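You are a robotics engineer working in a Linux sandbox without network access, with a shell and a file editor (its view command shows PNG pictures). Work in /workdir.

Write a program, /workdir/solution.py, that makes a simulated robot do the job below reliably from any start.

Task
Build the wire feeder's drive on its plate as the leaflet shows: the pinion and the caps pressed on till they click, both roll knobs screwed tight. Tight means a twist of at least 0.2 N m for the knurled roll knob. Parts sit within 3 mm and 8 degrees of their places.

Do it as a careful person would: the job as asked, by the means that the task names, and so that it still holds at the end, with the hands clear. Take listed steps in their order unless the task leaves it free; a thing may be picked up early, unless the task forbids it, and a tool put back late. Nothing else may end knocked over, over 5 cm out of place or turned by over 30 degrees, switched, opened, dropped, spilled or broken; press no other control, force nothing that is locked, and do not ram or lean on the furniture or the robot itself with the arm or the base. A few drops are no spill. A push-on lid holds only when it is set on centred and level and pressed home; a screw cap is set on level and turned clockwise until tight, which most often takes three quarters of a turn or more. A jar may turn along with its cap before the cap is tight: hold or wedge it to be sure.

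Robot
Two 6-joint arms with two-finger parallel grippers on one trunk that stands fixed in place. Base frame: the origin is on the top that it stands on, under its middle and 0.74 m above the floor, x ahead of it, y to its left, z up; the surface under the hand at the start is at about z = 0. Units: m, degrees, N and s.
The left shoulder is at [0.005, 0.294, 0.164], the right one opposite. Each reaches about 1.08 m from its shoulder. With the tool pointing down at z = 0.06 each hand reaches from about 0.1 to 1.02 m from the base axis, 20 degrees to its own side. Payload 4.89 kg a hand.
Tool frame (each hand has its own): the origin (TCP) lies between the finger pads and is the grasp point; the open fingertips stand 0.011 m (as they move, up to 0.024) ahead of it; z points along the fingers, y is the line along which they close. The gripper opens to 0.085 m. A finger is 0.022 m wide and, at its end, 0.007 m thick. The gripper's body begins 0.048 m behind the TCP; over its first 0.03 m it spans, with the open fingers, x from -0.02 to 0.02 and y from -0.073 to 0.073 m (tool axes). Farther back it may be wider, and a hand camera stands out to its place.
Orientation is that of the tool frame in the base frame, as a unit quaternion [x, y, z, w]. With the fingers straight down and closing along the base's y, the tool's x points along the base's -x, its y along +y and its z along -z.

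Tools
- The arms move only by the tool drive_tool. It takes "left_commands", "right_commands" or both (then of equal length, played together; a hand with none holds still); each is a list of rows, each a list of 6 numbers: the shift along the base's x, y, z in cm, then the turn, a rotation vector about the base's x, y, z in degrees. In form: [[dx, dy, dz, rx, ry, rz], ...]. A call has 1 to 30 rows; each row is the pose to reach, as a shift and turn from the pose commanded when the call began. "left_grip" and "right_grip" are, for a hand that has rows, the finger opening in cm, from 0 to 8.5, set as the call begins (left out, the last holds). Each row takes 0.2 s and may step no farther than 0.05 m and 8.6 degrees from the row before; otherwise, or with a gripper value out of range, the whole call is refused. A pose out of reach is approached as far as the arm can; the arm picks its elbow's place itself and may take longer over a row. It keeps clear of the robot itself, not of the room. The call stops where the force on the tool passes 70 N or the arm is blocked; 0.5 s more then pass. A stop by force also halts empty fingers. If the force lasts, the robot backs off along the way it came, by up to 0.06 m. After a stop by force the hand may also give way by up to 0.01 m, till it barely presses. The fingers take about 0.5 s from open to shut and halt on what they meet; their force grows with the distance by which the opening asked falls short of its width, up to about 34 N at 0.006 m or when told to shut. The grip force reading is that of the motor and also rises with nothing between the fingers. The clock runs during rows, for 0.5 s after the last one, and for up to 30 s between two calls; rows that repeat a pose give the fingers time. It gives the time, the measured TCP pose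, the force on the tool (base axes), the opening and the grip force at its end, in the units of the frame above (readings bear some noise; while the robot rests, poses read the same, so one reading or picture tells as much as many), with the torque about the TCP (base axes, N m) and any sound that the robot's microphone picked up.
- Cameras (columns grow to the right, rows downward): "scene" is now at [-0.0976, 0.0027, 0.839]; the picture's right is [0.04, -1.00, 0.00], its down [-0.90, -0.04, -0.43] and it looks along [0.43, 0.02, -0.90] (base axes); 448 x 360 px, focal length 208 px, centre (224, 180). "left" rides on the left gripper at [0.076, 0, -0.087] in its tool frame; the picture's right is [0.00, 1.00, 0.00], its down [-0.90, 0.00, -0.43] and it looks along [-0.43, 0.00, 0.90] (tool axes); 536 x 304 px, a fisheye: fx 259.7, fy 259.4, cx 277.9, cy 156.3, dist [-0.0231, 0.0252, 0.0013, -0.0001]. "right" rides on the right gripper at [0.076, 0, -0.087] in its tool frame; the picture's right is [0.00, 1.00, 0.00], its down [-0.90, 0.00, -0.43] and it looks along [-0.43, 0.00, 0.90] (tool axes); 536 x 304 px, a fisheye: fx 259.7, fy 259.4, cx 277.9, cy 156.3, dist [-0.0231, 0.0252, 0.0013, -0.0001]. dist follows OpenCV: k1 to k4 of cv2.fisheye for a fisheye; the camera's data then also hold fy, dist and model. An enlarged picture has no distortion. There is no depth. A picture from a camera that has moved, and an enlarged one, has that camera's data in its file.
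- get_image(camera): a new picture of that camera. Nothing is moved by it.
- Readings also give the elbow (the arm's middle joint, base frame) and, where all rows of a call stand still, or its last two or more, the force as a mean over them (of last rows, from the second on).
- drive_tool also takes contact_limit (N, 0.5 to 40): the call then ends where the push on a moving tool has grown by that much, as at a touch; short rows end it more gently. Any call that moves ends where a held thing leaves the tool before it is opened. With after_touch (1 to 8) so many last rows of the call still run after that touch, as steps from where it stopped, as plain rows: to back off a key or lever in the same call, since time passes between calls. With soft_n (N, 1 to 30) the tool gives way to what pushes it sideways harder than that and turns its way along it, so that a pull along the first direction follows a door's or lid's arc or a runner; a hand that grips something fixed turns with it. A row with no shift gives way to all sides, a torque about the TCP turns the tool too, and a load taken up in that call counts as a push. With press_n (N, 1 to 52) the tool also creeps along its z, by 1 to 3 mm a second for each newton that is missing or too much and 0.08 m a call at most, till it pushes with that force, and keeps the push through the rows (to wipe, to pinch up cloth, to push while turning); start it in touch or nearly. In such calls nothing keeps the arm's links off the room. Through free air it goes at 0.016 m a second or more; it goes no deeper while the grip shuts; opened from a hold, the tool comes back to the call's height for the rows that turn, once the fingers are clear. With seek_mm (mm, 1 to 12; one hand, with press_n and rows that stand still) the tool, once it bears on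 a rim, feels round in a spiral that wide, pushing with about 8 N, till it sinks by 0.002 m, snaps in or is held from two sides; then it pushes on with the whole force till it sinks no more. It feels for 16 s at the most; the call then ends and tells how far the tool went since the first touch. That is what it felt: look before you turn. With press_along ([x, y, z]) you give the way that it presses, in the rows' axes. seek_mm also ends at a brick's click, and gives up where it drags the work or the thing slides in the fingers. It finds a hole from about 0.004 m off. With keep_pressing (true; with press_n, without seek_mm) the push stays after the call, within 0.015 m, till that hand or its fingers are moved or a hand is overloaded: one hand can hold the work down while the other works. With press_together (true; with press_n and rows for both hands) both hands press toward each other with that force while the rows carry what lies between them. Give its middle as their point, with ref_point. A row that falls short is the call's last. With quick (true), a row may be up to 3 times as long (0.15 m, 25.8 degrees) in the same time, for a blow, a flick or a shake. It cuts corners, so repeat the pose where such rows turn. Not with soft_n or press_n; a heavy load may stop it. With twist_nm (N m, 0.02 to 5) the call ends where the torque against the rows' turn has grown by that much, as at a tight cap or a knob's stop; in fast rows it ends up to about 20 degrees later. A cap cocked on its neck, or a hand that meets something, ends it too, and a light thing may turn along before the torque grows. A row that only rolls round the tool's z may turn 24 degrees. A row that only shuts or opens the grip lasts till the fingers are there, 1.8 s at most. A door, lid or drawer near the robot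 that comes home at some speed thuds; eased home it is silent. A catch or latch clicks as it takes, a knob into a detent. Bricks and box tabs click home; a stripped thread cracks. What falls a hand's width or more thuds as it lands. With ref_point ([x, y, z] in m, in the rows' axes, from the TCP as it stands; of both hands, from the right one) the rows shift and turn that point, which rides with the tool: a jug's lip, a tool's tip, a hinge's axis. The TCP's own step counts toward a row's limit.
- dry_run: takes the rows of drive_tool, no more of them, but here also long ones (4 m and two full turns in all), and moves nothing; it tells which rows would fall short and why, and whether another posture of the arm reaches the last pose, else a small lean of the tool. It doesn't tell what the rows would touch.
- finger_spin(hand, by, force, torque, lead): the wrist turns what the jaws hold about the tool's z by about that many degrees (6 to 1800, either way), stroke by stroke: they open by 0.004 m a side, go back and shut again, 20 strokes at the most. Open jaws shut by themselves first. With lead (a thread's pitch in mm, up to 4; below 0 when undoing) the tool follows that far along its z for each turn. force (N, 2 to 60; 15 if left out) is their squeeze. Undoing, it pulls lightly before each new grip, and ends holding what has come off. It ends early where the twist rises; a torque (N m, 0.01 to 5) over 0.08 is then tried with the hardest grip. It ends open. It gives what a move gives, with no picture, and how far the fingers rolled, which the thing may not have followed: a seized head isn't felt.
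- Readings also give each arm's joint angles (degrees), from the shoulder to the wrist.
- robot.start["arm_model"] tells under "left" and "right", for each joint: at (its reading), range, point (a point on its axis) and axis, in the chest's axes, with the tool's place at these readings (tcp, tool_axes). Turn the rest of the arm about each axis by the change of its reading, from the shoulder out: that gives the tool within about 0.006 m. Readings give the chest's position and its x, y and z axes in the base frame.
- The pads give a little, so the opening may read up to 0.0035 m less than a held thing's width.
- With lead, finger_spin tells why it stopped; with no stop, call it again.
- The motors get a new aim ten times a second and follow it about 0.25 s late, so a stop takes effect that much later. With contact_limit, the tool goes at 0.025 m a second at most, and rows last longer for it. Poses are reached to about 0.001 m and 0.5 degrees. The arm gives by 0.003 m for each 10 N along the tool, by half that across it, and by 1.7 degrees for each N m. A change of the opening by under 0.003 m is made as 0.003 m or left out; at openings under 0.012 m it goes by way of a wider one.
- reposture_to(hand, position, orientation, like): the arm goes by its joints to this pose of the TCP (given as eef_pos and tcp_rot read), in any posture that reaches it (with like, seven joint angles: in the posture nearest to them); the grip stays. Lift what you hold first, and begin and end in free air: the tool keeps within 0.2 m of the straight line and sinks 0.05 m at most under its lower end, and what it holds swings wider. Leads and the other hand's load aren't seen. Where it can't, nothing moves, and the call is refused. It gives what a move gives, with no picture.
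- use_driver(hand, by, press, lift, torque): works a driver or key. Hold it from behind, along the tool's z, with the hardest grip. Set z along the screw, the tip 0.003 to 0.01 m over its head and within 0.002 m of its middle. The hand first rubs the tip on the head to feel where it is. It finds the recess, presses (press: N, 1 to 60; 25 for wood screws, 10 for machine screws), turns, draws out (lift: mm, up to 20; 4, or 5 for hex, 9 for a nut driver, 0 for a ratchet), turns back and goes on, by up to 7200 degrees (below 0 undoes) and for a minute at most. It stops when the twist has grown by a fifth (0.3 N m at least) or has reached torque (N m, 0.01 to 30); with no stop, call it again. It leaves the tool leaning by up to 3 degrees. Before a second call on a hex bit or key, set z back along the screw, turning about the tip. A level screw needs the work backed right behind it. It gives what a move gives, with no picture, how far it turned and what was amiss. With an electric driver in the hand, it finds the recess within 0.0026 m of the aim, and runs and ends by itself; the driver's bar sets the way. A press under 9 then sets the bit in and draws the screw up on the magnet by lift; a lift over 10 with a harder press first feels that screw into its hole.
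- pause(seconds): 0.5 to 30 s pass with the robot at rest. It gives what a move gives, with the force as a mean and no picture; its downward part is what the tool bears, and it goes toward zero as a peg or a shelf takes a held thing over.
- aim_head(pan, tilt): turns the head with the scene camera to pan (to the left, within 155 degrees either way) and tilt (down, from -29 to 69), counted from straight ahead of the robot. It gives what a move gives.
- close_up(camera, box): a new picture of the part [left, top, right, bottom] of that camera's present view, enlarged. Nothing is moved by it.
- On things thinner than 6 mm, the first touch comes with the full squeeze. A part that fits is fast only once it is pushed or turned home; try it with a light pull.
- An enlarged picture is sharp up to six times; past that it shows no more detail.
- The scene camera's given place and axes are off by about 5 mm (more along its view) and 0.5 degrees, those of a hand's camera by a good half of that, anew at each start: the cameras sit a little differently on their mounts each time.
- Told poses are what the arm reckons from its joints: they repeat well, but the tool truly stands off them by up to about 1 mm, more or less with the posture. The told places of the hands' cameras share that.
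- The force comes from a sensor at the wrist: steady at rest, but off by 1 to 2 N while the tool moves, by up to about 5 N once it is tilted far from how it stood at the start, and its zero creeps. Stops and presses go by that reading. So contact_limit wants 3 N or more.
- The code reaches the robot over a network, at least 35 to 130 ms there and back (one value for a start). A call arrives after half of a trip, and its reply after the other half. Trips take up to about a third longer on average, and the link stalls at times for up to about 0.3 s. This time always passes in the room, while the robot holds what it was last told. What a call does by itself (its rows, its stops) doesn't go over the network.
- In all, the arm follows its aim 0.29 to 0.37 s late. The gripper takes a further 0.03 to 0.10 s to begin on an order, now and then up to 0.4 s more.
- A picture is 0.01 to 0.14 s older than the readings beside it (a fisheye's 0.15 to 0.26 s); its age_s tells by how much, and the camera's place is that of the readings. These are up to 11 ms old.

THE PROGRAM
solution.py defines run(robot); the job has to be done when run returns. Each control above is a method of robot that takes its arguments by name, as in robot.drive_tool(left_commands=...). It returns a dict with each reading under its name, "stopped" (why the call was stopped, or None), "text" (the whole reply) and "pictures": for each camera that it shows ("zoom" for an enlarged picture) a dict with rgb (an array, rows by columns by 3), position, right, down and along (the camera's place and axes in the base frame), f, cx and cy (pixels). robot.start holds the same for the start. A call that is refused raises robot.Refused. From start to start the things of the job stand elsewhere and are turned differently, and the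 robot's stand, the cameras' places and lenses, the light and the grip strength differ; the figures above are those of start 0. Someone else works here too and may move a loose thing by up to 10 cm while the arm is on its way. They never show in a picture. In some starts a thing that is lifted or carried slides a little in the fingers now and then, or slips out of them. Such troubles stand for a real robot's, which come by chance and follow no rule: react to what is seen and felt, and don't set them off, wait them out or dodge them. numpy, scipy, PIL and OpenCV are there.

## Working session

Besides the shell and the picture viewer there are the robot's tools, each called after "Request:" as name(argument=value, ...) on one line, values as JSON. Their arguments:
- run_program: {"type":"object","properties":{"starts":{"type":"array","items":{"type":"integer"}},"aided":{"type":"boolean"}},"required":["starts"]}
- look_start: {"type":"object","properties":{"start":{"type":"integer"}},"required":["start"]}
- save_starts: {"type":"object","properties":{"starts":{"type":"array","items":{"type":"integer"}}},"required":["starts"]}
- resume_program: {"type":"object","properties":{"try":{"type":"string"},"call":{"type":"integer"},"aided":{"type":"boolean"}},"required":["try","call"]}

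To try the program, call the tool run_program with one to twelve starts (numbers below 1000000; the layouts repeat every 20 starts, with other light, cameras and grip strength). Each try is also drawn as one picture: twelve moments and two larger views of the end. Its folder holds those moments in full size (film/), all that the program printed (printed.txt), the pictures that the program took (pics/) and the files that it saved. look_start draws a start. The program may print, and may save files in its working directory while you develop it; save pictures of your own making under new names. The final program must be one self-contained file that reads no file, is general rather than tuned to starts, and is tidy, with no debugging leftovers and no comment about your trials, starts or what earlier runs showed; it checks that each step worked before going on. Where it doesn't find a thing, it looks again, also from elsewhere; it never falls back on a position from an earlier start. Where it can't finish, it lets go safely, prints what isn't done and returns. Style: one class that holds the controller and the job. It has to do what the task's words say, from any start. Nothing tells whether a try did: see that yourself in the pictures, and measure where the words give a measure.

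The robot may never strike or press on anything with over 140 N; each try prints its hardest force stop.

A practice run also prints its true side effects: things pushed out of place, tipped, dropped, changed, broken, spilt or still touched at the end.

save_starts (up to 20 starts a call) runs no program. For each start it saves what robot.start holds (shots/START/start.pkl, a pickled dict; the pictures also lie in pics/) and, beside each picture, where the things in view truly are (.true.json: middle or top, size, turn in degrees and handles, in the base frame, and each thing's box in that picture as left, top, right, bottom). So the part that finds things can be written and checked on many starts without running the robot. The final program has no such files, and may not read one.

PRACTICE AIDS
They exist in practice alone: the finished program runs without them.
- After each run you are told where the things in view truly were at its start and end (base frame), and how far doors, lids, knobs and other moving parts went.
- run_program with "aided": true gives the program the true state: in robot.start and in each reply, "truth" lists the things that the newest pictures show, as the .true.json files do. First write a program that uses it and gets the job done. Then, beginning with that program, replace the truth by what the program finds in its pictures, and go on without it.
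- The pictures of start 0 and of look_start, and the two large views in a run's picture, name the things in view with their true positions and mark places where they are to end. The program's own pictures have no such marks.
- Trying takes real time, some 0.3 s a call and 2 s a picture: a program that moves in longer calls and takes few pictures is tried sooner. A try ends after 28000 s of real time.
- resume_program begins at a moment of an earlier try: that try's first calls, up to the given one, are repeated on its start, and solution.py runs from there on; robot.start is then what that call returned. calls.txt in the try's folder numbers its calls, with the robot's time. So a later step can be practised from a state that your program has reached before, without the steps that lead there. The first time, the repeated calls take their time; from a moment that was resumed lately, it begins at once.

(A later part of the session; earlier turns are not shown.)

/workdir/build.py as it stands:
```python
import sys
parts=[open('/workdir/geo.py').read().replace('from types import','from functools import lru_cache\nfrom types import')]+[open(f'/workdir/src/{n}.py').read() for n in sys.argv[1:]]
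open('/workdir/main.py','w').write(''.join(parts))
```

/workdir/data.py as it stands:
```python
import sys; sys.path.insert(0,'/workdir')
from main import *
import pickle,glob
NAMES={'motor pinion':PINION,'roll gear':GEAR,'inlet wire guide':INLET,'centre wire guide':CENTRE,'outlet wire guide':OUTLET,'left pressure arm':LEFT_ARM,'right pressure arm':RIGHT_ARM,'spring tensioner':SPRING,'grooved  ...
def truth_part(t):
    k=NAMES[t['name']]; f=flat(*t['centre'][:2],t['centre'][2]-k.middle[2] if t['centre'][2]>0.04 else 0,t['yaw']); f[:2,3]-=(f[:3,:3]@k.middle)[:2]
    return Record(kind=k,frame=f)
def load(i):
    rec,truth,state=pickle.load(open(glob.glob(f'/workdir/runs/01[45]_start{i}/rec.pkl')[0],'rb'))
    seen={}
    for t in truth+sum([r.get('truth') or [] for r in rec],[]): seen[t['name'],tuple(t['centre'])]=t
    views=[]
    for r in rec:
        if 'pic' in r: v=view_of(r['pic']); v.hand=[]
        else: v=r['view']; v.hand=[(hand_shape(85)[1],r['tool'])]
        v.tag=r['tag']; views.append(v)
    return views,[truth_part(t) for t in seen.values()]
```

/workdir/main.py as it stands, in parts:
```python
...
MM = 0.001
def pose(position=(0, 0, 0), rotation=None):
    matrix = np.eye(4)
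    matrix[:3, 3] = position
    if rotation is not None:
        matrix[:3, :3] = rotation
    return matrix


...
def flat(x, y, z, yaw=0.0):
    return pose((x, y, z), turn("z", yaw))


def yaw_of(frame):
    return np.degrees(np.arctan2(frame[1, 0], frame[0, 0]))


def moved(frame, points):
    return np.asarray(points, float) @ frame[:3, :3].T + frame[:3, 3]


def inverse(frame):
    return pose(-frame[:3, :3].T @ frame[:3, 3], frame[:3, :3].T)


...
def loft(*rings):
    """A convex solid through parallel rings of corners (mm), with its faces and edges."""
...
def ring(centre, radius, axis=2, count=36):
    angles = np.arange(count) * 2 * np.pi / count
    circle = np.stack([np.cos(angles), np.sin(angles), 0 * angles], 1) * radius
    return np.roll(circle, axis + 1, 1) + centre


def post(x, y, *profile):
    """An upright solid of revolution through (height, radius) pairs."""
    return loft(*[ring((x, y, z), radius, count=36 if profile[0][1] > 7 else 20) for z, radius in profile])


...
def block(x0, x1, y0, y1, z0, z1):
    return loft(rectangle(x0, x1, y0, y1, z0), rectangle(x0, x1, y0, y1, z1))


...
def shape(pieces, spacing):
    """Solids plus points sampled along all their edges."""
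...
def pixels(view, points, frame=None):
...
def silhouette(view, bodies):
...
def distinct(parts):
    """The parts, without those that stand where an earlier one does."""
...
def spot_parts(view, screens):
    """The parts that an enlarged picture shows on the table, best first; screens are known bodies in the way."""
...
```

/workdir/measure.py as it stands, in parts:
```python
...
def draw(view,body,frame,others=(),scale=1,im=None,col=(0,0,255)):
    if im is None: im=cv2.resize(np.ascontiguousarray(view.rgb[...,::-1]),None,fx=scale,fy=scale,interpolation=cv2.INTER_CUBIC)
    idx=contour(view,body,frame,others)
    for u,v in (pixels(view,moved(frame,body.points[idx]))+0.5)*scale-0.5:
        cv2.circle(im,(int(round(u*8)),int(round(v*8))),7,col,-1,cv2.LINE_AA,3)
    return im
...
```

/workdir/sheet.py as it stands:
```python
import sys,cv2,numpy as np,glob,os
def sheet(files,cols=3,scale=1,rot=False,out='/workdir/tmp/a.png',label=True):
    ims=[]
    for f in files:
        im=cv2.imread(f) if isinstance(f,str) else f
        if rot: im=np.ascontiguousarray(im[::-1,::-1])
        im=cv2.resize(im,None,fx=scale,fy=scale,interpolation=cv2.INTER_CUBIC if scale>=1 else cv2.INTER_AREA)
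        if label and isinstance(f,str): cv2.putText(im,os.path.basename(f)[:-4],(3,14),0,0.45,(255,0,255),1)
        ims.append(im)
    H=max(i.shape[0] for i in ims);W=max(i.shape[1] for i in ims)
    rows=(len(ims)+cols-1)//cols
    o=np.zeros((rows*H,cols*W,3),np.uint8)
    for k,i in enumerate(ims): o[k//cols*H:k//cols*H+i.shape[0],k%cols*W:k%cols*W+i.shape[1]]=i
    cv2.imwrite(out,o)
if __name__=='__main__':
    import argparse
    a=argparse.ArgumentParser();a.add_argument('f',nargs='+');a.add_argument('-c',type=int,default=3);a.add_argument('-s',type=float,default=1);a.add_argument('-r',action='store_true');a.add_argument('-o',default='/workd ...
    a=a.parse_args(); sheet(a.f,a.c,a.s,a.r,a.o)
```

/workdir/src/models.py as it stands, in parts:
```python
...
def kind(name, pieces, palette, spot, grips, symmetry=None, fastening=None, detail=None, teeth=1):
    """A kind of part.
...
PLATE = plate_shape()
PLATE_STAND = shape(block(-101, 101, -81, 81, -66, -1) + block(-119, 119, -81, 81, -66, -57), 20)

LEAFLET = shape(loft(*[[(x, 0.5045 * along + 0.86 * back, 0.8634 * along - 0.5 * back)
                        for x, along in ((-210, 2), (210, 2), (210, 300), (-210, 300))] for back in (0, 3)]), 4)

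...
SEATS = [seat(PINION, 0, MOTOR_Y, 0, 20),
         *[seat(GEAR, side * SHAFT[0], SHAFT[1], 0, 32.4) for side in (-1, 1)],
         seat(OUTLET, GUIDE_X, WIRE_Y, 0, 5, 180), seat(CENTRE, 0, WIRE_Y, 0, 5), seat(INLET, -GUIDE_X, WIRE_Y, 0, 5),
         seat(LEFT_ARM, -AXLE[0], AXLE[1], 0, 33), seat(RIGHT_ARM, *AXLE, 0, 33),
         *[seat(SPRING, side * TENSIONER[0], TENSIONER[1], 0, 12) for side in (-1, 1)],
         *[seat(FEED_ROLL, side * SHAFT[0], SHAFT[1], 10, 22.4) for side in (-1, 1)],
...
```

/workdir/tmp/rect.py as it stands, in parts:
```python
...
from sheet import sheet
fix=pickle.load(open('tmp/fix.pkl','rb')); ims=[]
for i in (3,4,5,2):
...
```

View /workdir/tmp/a.png

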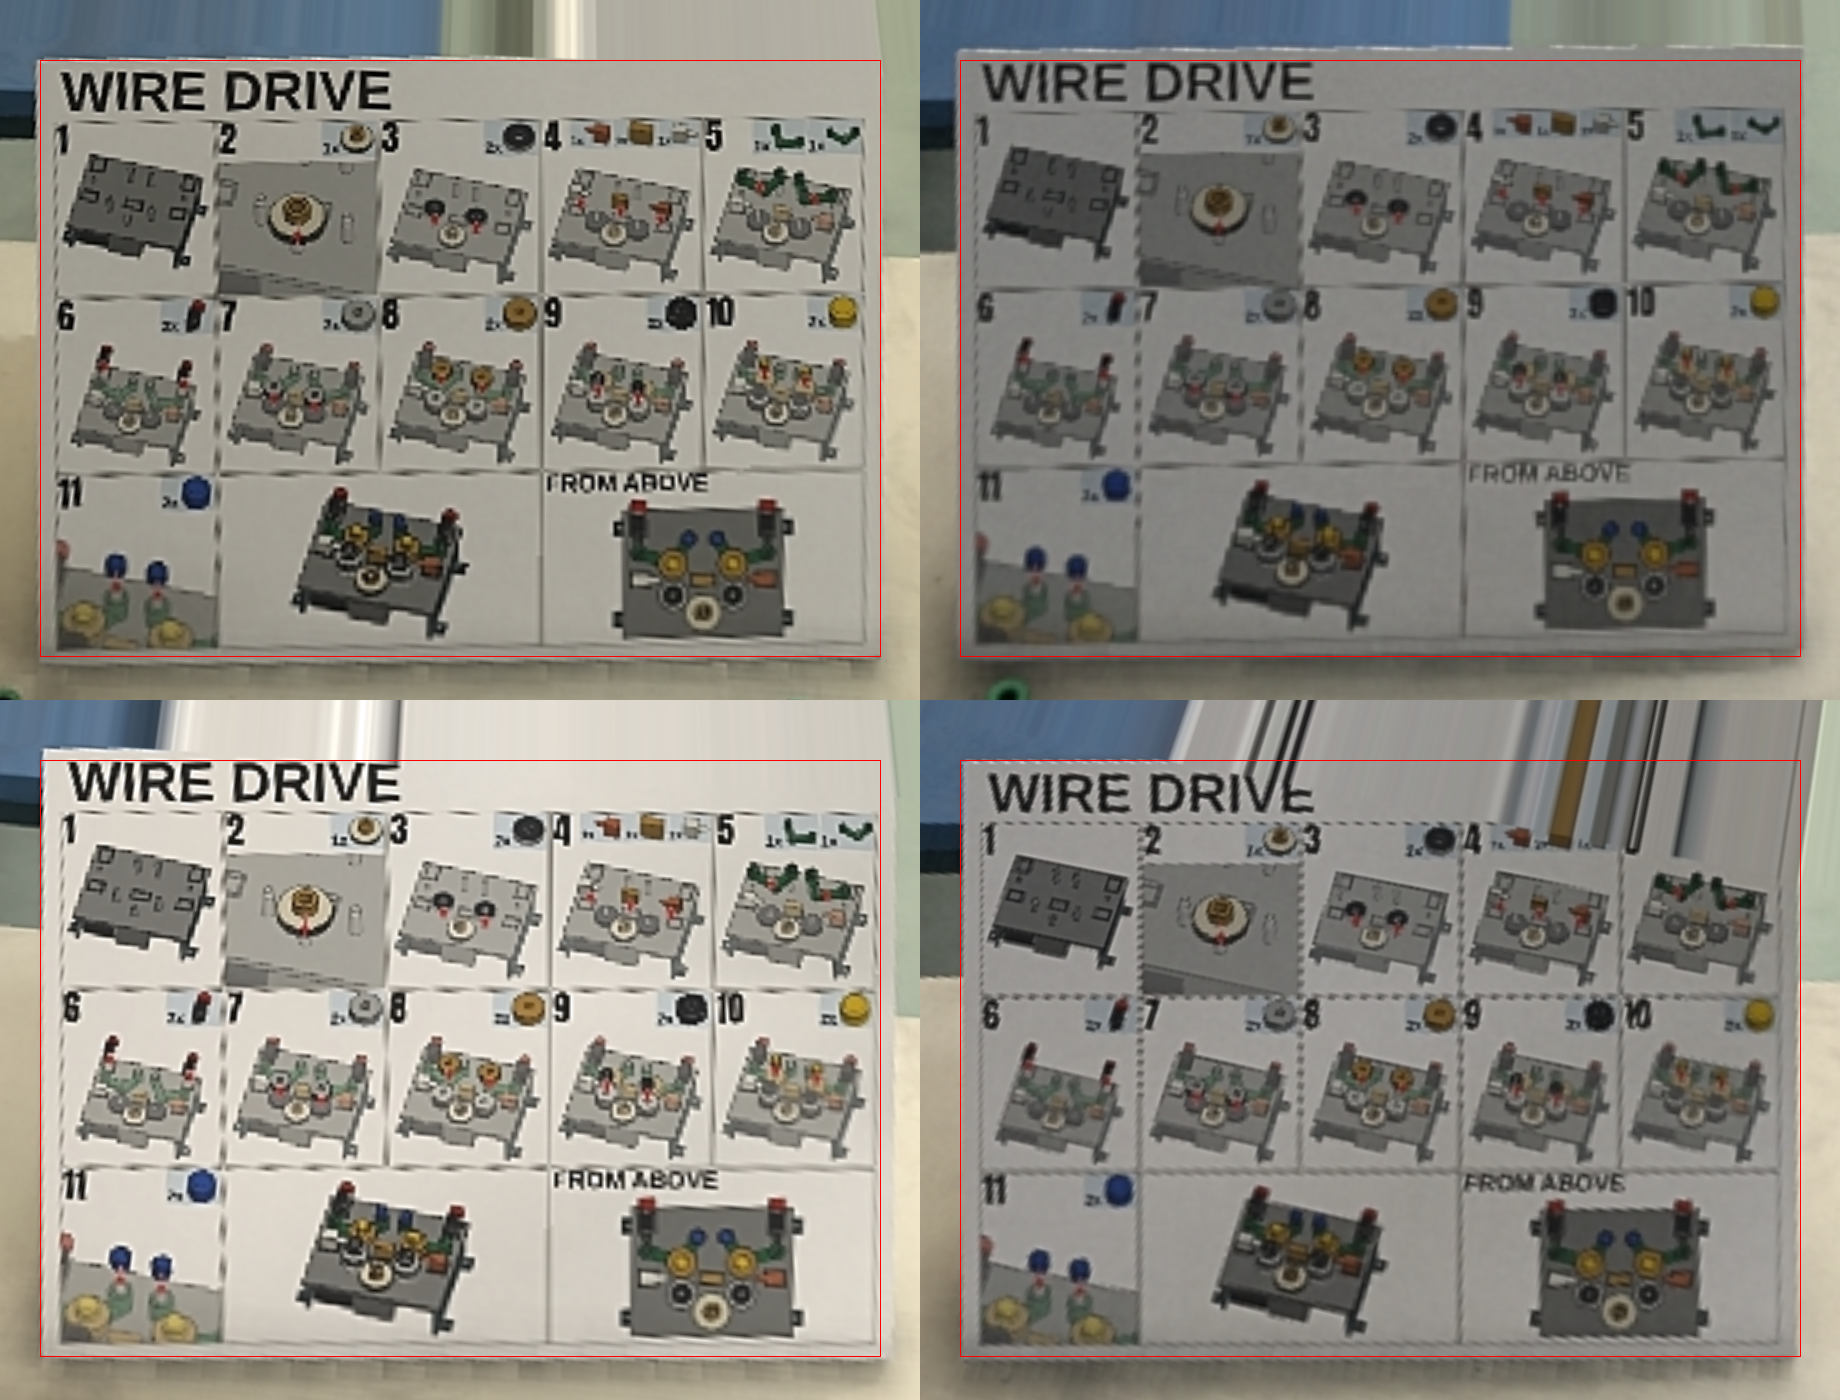

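```bash
cd /workdir; sed -i 's/((-210, 2), (210, 2), (210, 300), (-210, 300))/((-211, 1), (211, 1), (211, 302), (-211, 302))/' src/models.py; python build.py models vision; cat > tmp/det2.py <<'E'
import sys,time; sys.path.insert(0,'/workdir')
from data import *
import measure,collections
from sheet import sheet
fix=pickle.load(open('tmp/fix.pkl','rb')); bad=[]; good=collections.defaultdict(list)
for i in map(int,sys.argv[1:]):
    views,parts=load(i); pl,lf=fix[i]; t=time.time(); allp=[]; best={}
    for v in views[1:]:
        scr=[(PLATE_STAND,pl),(PLATE,pl),(LEAFLET,lf)]+v.hand
        for p in spot_parts(v,scr):
            p.view=v; allp.append(p)
    allp=distinct(sorted(allp,key=lambda p:-p.score-0.1*(p.view.tag=='hand')))
    mid=lambda p:moved(p.frame,p.kind.middle)[:2]
    left=list(parts); extra=[]
    for p in allp:
        m=[q for q in left if q.kind is p.kind and np.linalg.norm(mid(p)-mid(q))<0.02]
        if m:
            left=[q for q in left if q is not m[0]]; good[p.kind.name].append(p.score)
            dy=(yaw_of(p.frame)-yaw_of(m[0].frame)+p.kind.symmetry/2)%p.kind.symmetry-p.kind.symmetry/2 if p.kind.symmetry else 0
            if abs(dy)>8: print('   yaw',p.kind.name,round(dy),round(p.score,2)); bad.append(p)
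        else:
            need=sum(s.kind is p.kind for s in SEATS)-sum(q.kind is p.kind for q in parts)-sum(q.kind is p.kind for q in extra)
            if need>0 and p.score>0.4: extra.append(p); good[p.kind.name].append(p.score)
            else: print('   false',p.kind.name,mid(p).round(3),round(p.score,2),round(p.edge,2),p.view.tag); bad.append(p)
    print(i,'missed',[(q.kind.name,mid(q).round(3)) for q in left],'total',len(parts)-len(left)+len(extra),round(time.time()-t,1),'s',[(p.kind.name[:5],round(float(np.linalg.norm(abs(mid(p))-(0.06,0.42))),3)) for p in extra if np.linalg.norm(abs(mid(p))-(0.06,0.42))<0.17])
for k,x in good.items(): print(k,np.sort(x)[:3].round(2),np.median(x).round(2))
ims=[]
for p in sorted(bad,key=lambda p:-p.score)[:24]:
    v=p.view; im=measure.draw(v,p.kind.body,p.frame,(),2); c=(pixels(v,moved(p.frame,p.kind.middle))*2).astype(int)
    im=cv2.copyMakeBorder(im,150,150,150,150,0)[c[1]:c[1]+300,c[0]:c[0]+300].copy(); cv2.putText(im,f'{p.kind.name} {p.score:.2f}',(3,14),0,0.5,(255,0,255)); ims.append(im)
if ims: sheet(ims,6)
E
rm tmp/a.png; python tmp/det2.py 0 1 2 3 4 5
```

```text
   false inlet guide [0.21  0.342] 0.57 0.65 tile
   false feed roll [ 0.577 -0.121] 0.43 0.44 hand
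   false roll knob [ 0.09  -0.394] 0.41 0.68 hand
   false roll knob [0.083 0.388] 0.32 0.54 hand
   false inlet guide [0.248 0.343] 0.39 0.45 tile
   false roll knob [0.227 0.348] 0.39 0.43 tile
   false inlet guide [ 0.255 -0.323] 0.35 0.42 tile
   false inlet guide [0.122 0.329] 0.34 0.41 tile
   false roll gear [ 0.115 -0.444] 0.23 0.28 hand
   false roll gear [ 0.086 -0.001] 0.33 0.39 tile
   false roll gear [ 0.065 -0.346] 0.32 0.34 tile
   false roll gear [0.111 0.447] 0.22 0.26 hand
   false inlet guide [0.176 0.29 ] 0.3 0.36 tile
   false inlet guide [ 0.215 -0.312] 0.3 0.49 tile
   false feed roll [ 0.16  -0.304] 0.22 0.27 tile
   false inlet guide [0.257 0.566] 0.19 0.2 tile
   false roll knob [0.125 0.3  ] 0.18 0.21 tile
0 missed [] total 20 8.8 s [('pivot', 0.141)]
   false pressure roll [0.327 0.148] 0.59 0.59 tile
   false inlet guide [0.205 0.347] 0.54 0.68 tile
   false roll knob [0.092 0.396] 0.36 0.61 hand
   false roll gear [ 0.074 -0.012] 0.4 0.46 tile
   false inlet guide [ 0.178 -0.287] 0.4 0.44 tile
   false roll gear [ 0.197 -0.333] 0.39 0.45 tile
   false axle cap [ 0.499 -0.291] 0.38 0.8 tile
   false roll knob [0.078 0.02 ] 0.36 0.41 tile
   false roll gear [ 0.093 -0.366] 0.26 0.31 hand
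   false feed roll [ 0.135 -0.316] 0.35 0.4 tile
   false roll gear [0.114 0.448] 0.25 0.28 hand
   false inlet guide [0.214 0.31 ] 0.34 0.46 tile
   false roll knob [ 0.113 -0.461] 0.24 0.28 hand
   false inlet guide [0.167 0.287] 0.34 0.41 tile
   false roll knob [0.23  0.355] 0.33 0.36 tile
   false feed roll [ 0.237 -0.328] 0.3 0.36 tile
   false roll gear [ 0.136 -0.278] 0.29 0.35 tile
   false roll knob [ 0.062 -0.343] 0.29 0.32 tile
   false centre guide [ 0.342 -0.322] 0.27 0.37 tile
   false feed roll [0.124 0.32 ] 0.27 0.32 tile
   false inlet guide [ 0.203 -0.484] 0.27 0.36 tile
   false centre guide [ 0.492 -0.284] 0.25 0.41 tile
   false roll knob [0.29  0.125] 0.19 0.22 tile
   false inlet guide [0.197 0.441] 0.16 0.21 tile
1 missed [('motor pinion', array([0.328, 0.145]))] total 18 7.7 s []
   false feed roll [0.241 0.338] 0.8 0.82 tile
   false roll knob [ 0.095 -0.395] 0.39 0.53 hand
   false roll knob [0.09  0.396] 0.38 0.63 hand
   false roll gear [ 0.235 -0.474] 0.45 0.51 tile
   false inlet guide [0.199 0.353] 0.45 0.58 tile
   false roll gear [ 0.078 -0.005] 0.42 0.48 tile
   false roll gear [ 0.114 -0.451] 0.27 0.32 hand
   false roll gear [0.126 0.58 ] 0.25 0.41 hand
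   false roll gear [0.108 0.452] 0.25 0.29 hand
   false inlet guide [ 0.221 -0.435] 0.3 0.4 tile
   false centre guide [ 0.385 -0.393] 0.3 0.46 tile
   false inlet guide [0.161 0.282] 0.29 0.35 tile
   false roll gear [ 0.139 -0.268] 0.27 0.3 tile
   false inlet guide [ 0.189 -0.32 ] 0.24 0.34 tile
   false roll knob [0.125 0.295] 0.23 0.25 tile
   false inlet guide [ 0.226 -0.342] 0.19 0.27 tile
   false inlet guide [0.214 0.436] 0.19 0.24 tile
   false roll gear [0.287 0.568] 0.19 0.24 tile
   false feed roll [ 0.061 -0.344] 0.17 0.22 tile
2 missed [] total 20 7.8 s [('pivot', 0.115)]
   false roll gear [0.086 0.411] 0.46 0.77 hand
   false inlet guide [ 0.191 -0.333] 0.55 0.65 tile
   false roll knob [ 0.065 -0.038] 0.5 0.86 tile
   false inlet guide [0.109 0.323] 0.4 0.47 tile
   false inlet guide [0.244 0.327] 0.4 0.48 tile
   false roll gear [ 0.109 -0.46 ] 0.29 0.32 hand
   false inlet guide [ 0.241 -0.331] 0.38 0.41 tile
   false inlet guide [ 0.405 -0.021] 0.26 0.32 hand
   false roll gear [0.053 0.361] 0.36 0.42 tile
   false roll gear [ 0.08  -0.395] 0.25 0.38 hand
   false roll gear [0.109 0.453] 0.25 0.29 hand
   false inlet guide [ 0.17  -0.279] 0.35 0.41 tile
   false roll gear [ 0.077 -0.009] 0.34 0.39 tile
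   false inlet guide [0.411 0.032] 0.23 0.28 hand
   false roll knob [ 0.063 -0.347] 0.32 0.33 tile
   false inlet guide [ 0.141 -0.264] 0.29 0.34 tile
   false roll knob [0.235 0.357] 0.28 0.32 tile
   false inlet guide [0.154 0.281] 0.28 0.34 tile
   false inlet guide [ 0.213 -0.466] 0.28 0.36 tile
   false feed roll [ 0.138 -0.313] 0.27 0.31 tile
   false roll knob [0.123 0.291] 0.2 0.21 tile
3 missed [] total 20 7.7 s [('pivot', 0.131)]
   false roll gear [ 0.286 -0.261] 0.76 0.8 hand
   false roll gear [ 0.063 -0.008] 0.61 0.67 tile
   false inlet guide [ 0.183 -0.332] 0.58 0.66 tile
   false roll knob [0.049 0.384] 0.47 0.5 tile
   false roll knob [0.068 0.024] 0.46 0.52 tile
   false roll knob [0.092 0.396] 0.32 0.54 hand
   false inlet guide [0.099 0.331] 0.42 0.48 tile
   false inlet guide [ 0.179 -0.295] 0.39 0.47 tile
   false roll knob [0.103 0.471] 0.28 0.34 hand
   false inlet guide [0.234 0.328] 0.37 0.45 tile
   false pivot cap [ 0.137 -0.258] 0.36 0.6 tile
   false inlet guide [ 0.216 -0.326] 0.34 0.43 tile
   false roll knob [0.187 0.334] 0.34 0.38 tile
   false roll knob [0.229 0.362] 0.33 0.36 tile
   false roll gear [ 0.113 -0.45 ] 0.23 0.27 hand
   false inlet guide [0.153 0.286] 0.28 0.35 tile
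   false roll gear [ 0.119 -0.277] 0.28 0.33 tile
   false inlet guide [ 0.184 -0.478] 0.27 0.36 tile
   false inlet guide [0.209 0.315] 0.27 0.36 tile
   false inlet guide [ 0.094 -0.316] 0.23 0.27 tile
   false roll knob [0.113 0.298] 0.22 0.24 tile
   false inlet guide [ 0.188 -0.429] 0.21 0.22 tile
   false inlet guide [ 0.058 -0.353] 0.19 0.27 tile
   false inlet guide [0.199 0.453] 0.16 0.21 tile
4 missed [] total 20 8.1 s [('roll ', 0.041)]
   false pressure roll [0.148 0.157] 0.56 0.56 tile
   false inlet guide [0.193 0.339] 0.53 0.65 tile
   false roll knob [0.232 0.346] 0.42 0.48 tile
   false inlet guide [ 0.24  -0.328] 0.4 0.53 tile
   false roll knob [ 0.179 -0.325] 0.37 0.53 tile
   false roll knob [ 0.089 -0.392] 0.26 0.43 hand
   false roll gear [0.107 0.377] 0.26 0.31 hand
   false inlet guide [0.241 0.318] 0.35 0.44 tile
   false inlet guide [ 0.2   -0.306] 0.34 0.42 tile
   false roll gear [ 0.113 -0.45 ] 0.23 0.28 hand
   false roll gear [0.078 0.008] 0.32 0.36 tile
   false roll gear [0.116 0.451] 0.21 0.26 hand
   false roll knob [ 0.062 -0.351] 0.29 0.32 tile
   false inlet guide [ 0.122 -0.275] 0.29 0.29 tile
   false feed roll [0.135 0.317] 0.28 0.33 tile
   false inlet guide [ 0.208 -0.368] 0.21 0.27 tile
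   false roll gear [ 0.052 -0.382] 0.2 0.23 tile
   false roll knob [0.117 0.29 ] 0.18 0.22 tile
   false inlet guide [ 0.194 -0.483] 0.17 0.25 tile
5 missed [('motor pinion', array([0.149, 0.15 ]))] total 19 8.3 s [('pivot', 0.142), ('pivot', 0.135)]
pivot cap [0.79 0.87 0.88] 0.91
pressure roll [0.87 0.87 0.87] 0.88
roll knob [0.41 0.72 0.77] 0.82
feed roll [0.71 0.71 0.76] 0.79
inlet guide [0.7  0.74 0.76] 0.77
roll gear [0.62 0.74 0.74] 0.79
axle cap [0.5  0.66 0.79] 0.89
right pressure arm [0.68 0.7  0.7 ] 0.71
left pressure arm [0.71 0.72 0.76] 0.77
motor pinion [0.68 0.73 0.76] 0.74
centre guide [0.71 0.74 0.75] 0.75
spring tensioner [0.48 0.56 0.69] 0.7
outlet guide [0.63 0.69 0.69] 0.7Traceback (most recent call last):
  File "/workdir/tmp/det2.py", line 30, in <module>
    im=cv2.copyMakeBorder(im,150,150,150,150,0)[c[1]:c[1]+300,c[0]:c[0]+300].copy(); cv2.putText(im,f'{p.kind.name} {p.score:.2f}',(3,14),0,0.5,(255,0,255)); ims.append(im)
                                                                                     ~~~~~~~~~~~^^^^^^^^^^^^^^^^^^^^^^^^^^^^^^^^^^^^^^^^^^^^^^^^^^^^^^^^^^^^
cv2.error: OpenCV(4.12.0) :-1: error: (-5:Bad argument) in function 'putText'
> Overload resolution failed:
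>  - Layout of the output array img is incompatible with cv::Mat
>  - Expected Ptr<cv::UMat> for argument 'img'
```

```bash
cd /workdir; python - <<'E'
s=open('src/models.py').read()
s=s.replace('''

BENCH =''','''

def upper_arm_shape(side, elbow):
    """An arm from its foot to its elbow (mm ahead and up), in a frame that turns with the first joint."""
    pieces = post(0, 0, (0, 80), (25, 80), (235, 66))
    pieces += loft(ring((0, -side * 138, 164), 64), ring((elbow[0], -side * 138, elbow[1]), 64))
    for ahead, up in ((0, 164), elbow):
        pieces += loft(ring((ahead, side * 60, up), 68, 1), ring((ahead, -side * 212, up), 68, 1))
    return shape(pieces, 50)


BENCH =''')
s=s.replace('''LEAFLET =''','''MAST = shape(post(25, 0, (0, 62), (40, 62)) + block(-20, 62, -28, 28, 0, 210), 20)
LEAFLET =''')
open('src/models.py','w').write(s)
s=open('data.py').read()
s=s.replace('''        v.tag=r''','''        v.arms=[(MAST,pose())]
        for h,sd in (('left',1),('right',-1)):
            base=flat(0.06,sd*0.42,0,-sd*state[h+'_joint angles'][0]); e=moved(inverse(base),state[h+'_elbow'])/MM
            b=upper_arm_shape(sd,e[[0,2]])
            if 'pic' not in r: b.solids=b.solids[:1]
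            v.arms.append((b,base))
        v.tag=r''')
open('data.py','w').write(s)
s=open('tmp/det2.py').read()
s=s.replace("+v.hand\n","+v.hand+v.arms\n").replace("else: print('   false'","elif p.score>0.3: print('   false'").replace("im=cv2.copyMakeBorder","c=np.clip(c,0,np.array(im.shape[1::-1])); im=cv2.copyMakeBorder")
open('tmp/det2.py','w').write(s)
E
python build.py models vision; cat > tmp/ov.py <<'E'
import sys,time; sys.path.insert(0,'/workdir')
from data import *
from sheet import sheet
fix=pickle.load(open('tmp/fix.pkl','rb')); ims=[]
for i in (1,4):
    views,parts=load(i); pl,lf=fix[i]
    for v in [views[j] for j in (1,2,3,4,9,11)]:
        m=silhouette(v,[(PLATE_STAND,pl),(PLATE,pl),(LEAFLET,lf)]+v.hand+v.arms)
        im=np.ascontiguousarray(v.rgb[...,::-1]); cv2.drawContours(im,cv2.findContours(m,cv2.RETR_LIST,cv2.CHAIN_APPROX_NONE)[0],-1,(0,0,255)); ims.append(cv2.resize(im,None,fx=360/im.shape[0],fy=360/im.shape[0]))
sheet(ims,4)
E
rm -f tmp/a.png; python tmp/ov.py
```

```text
(no output)
```

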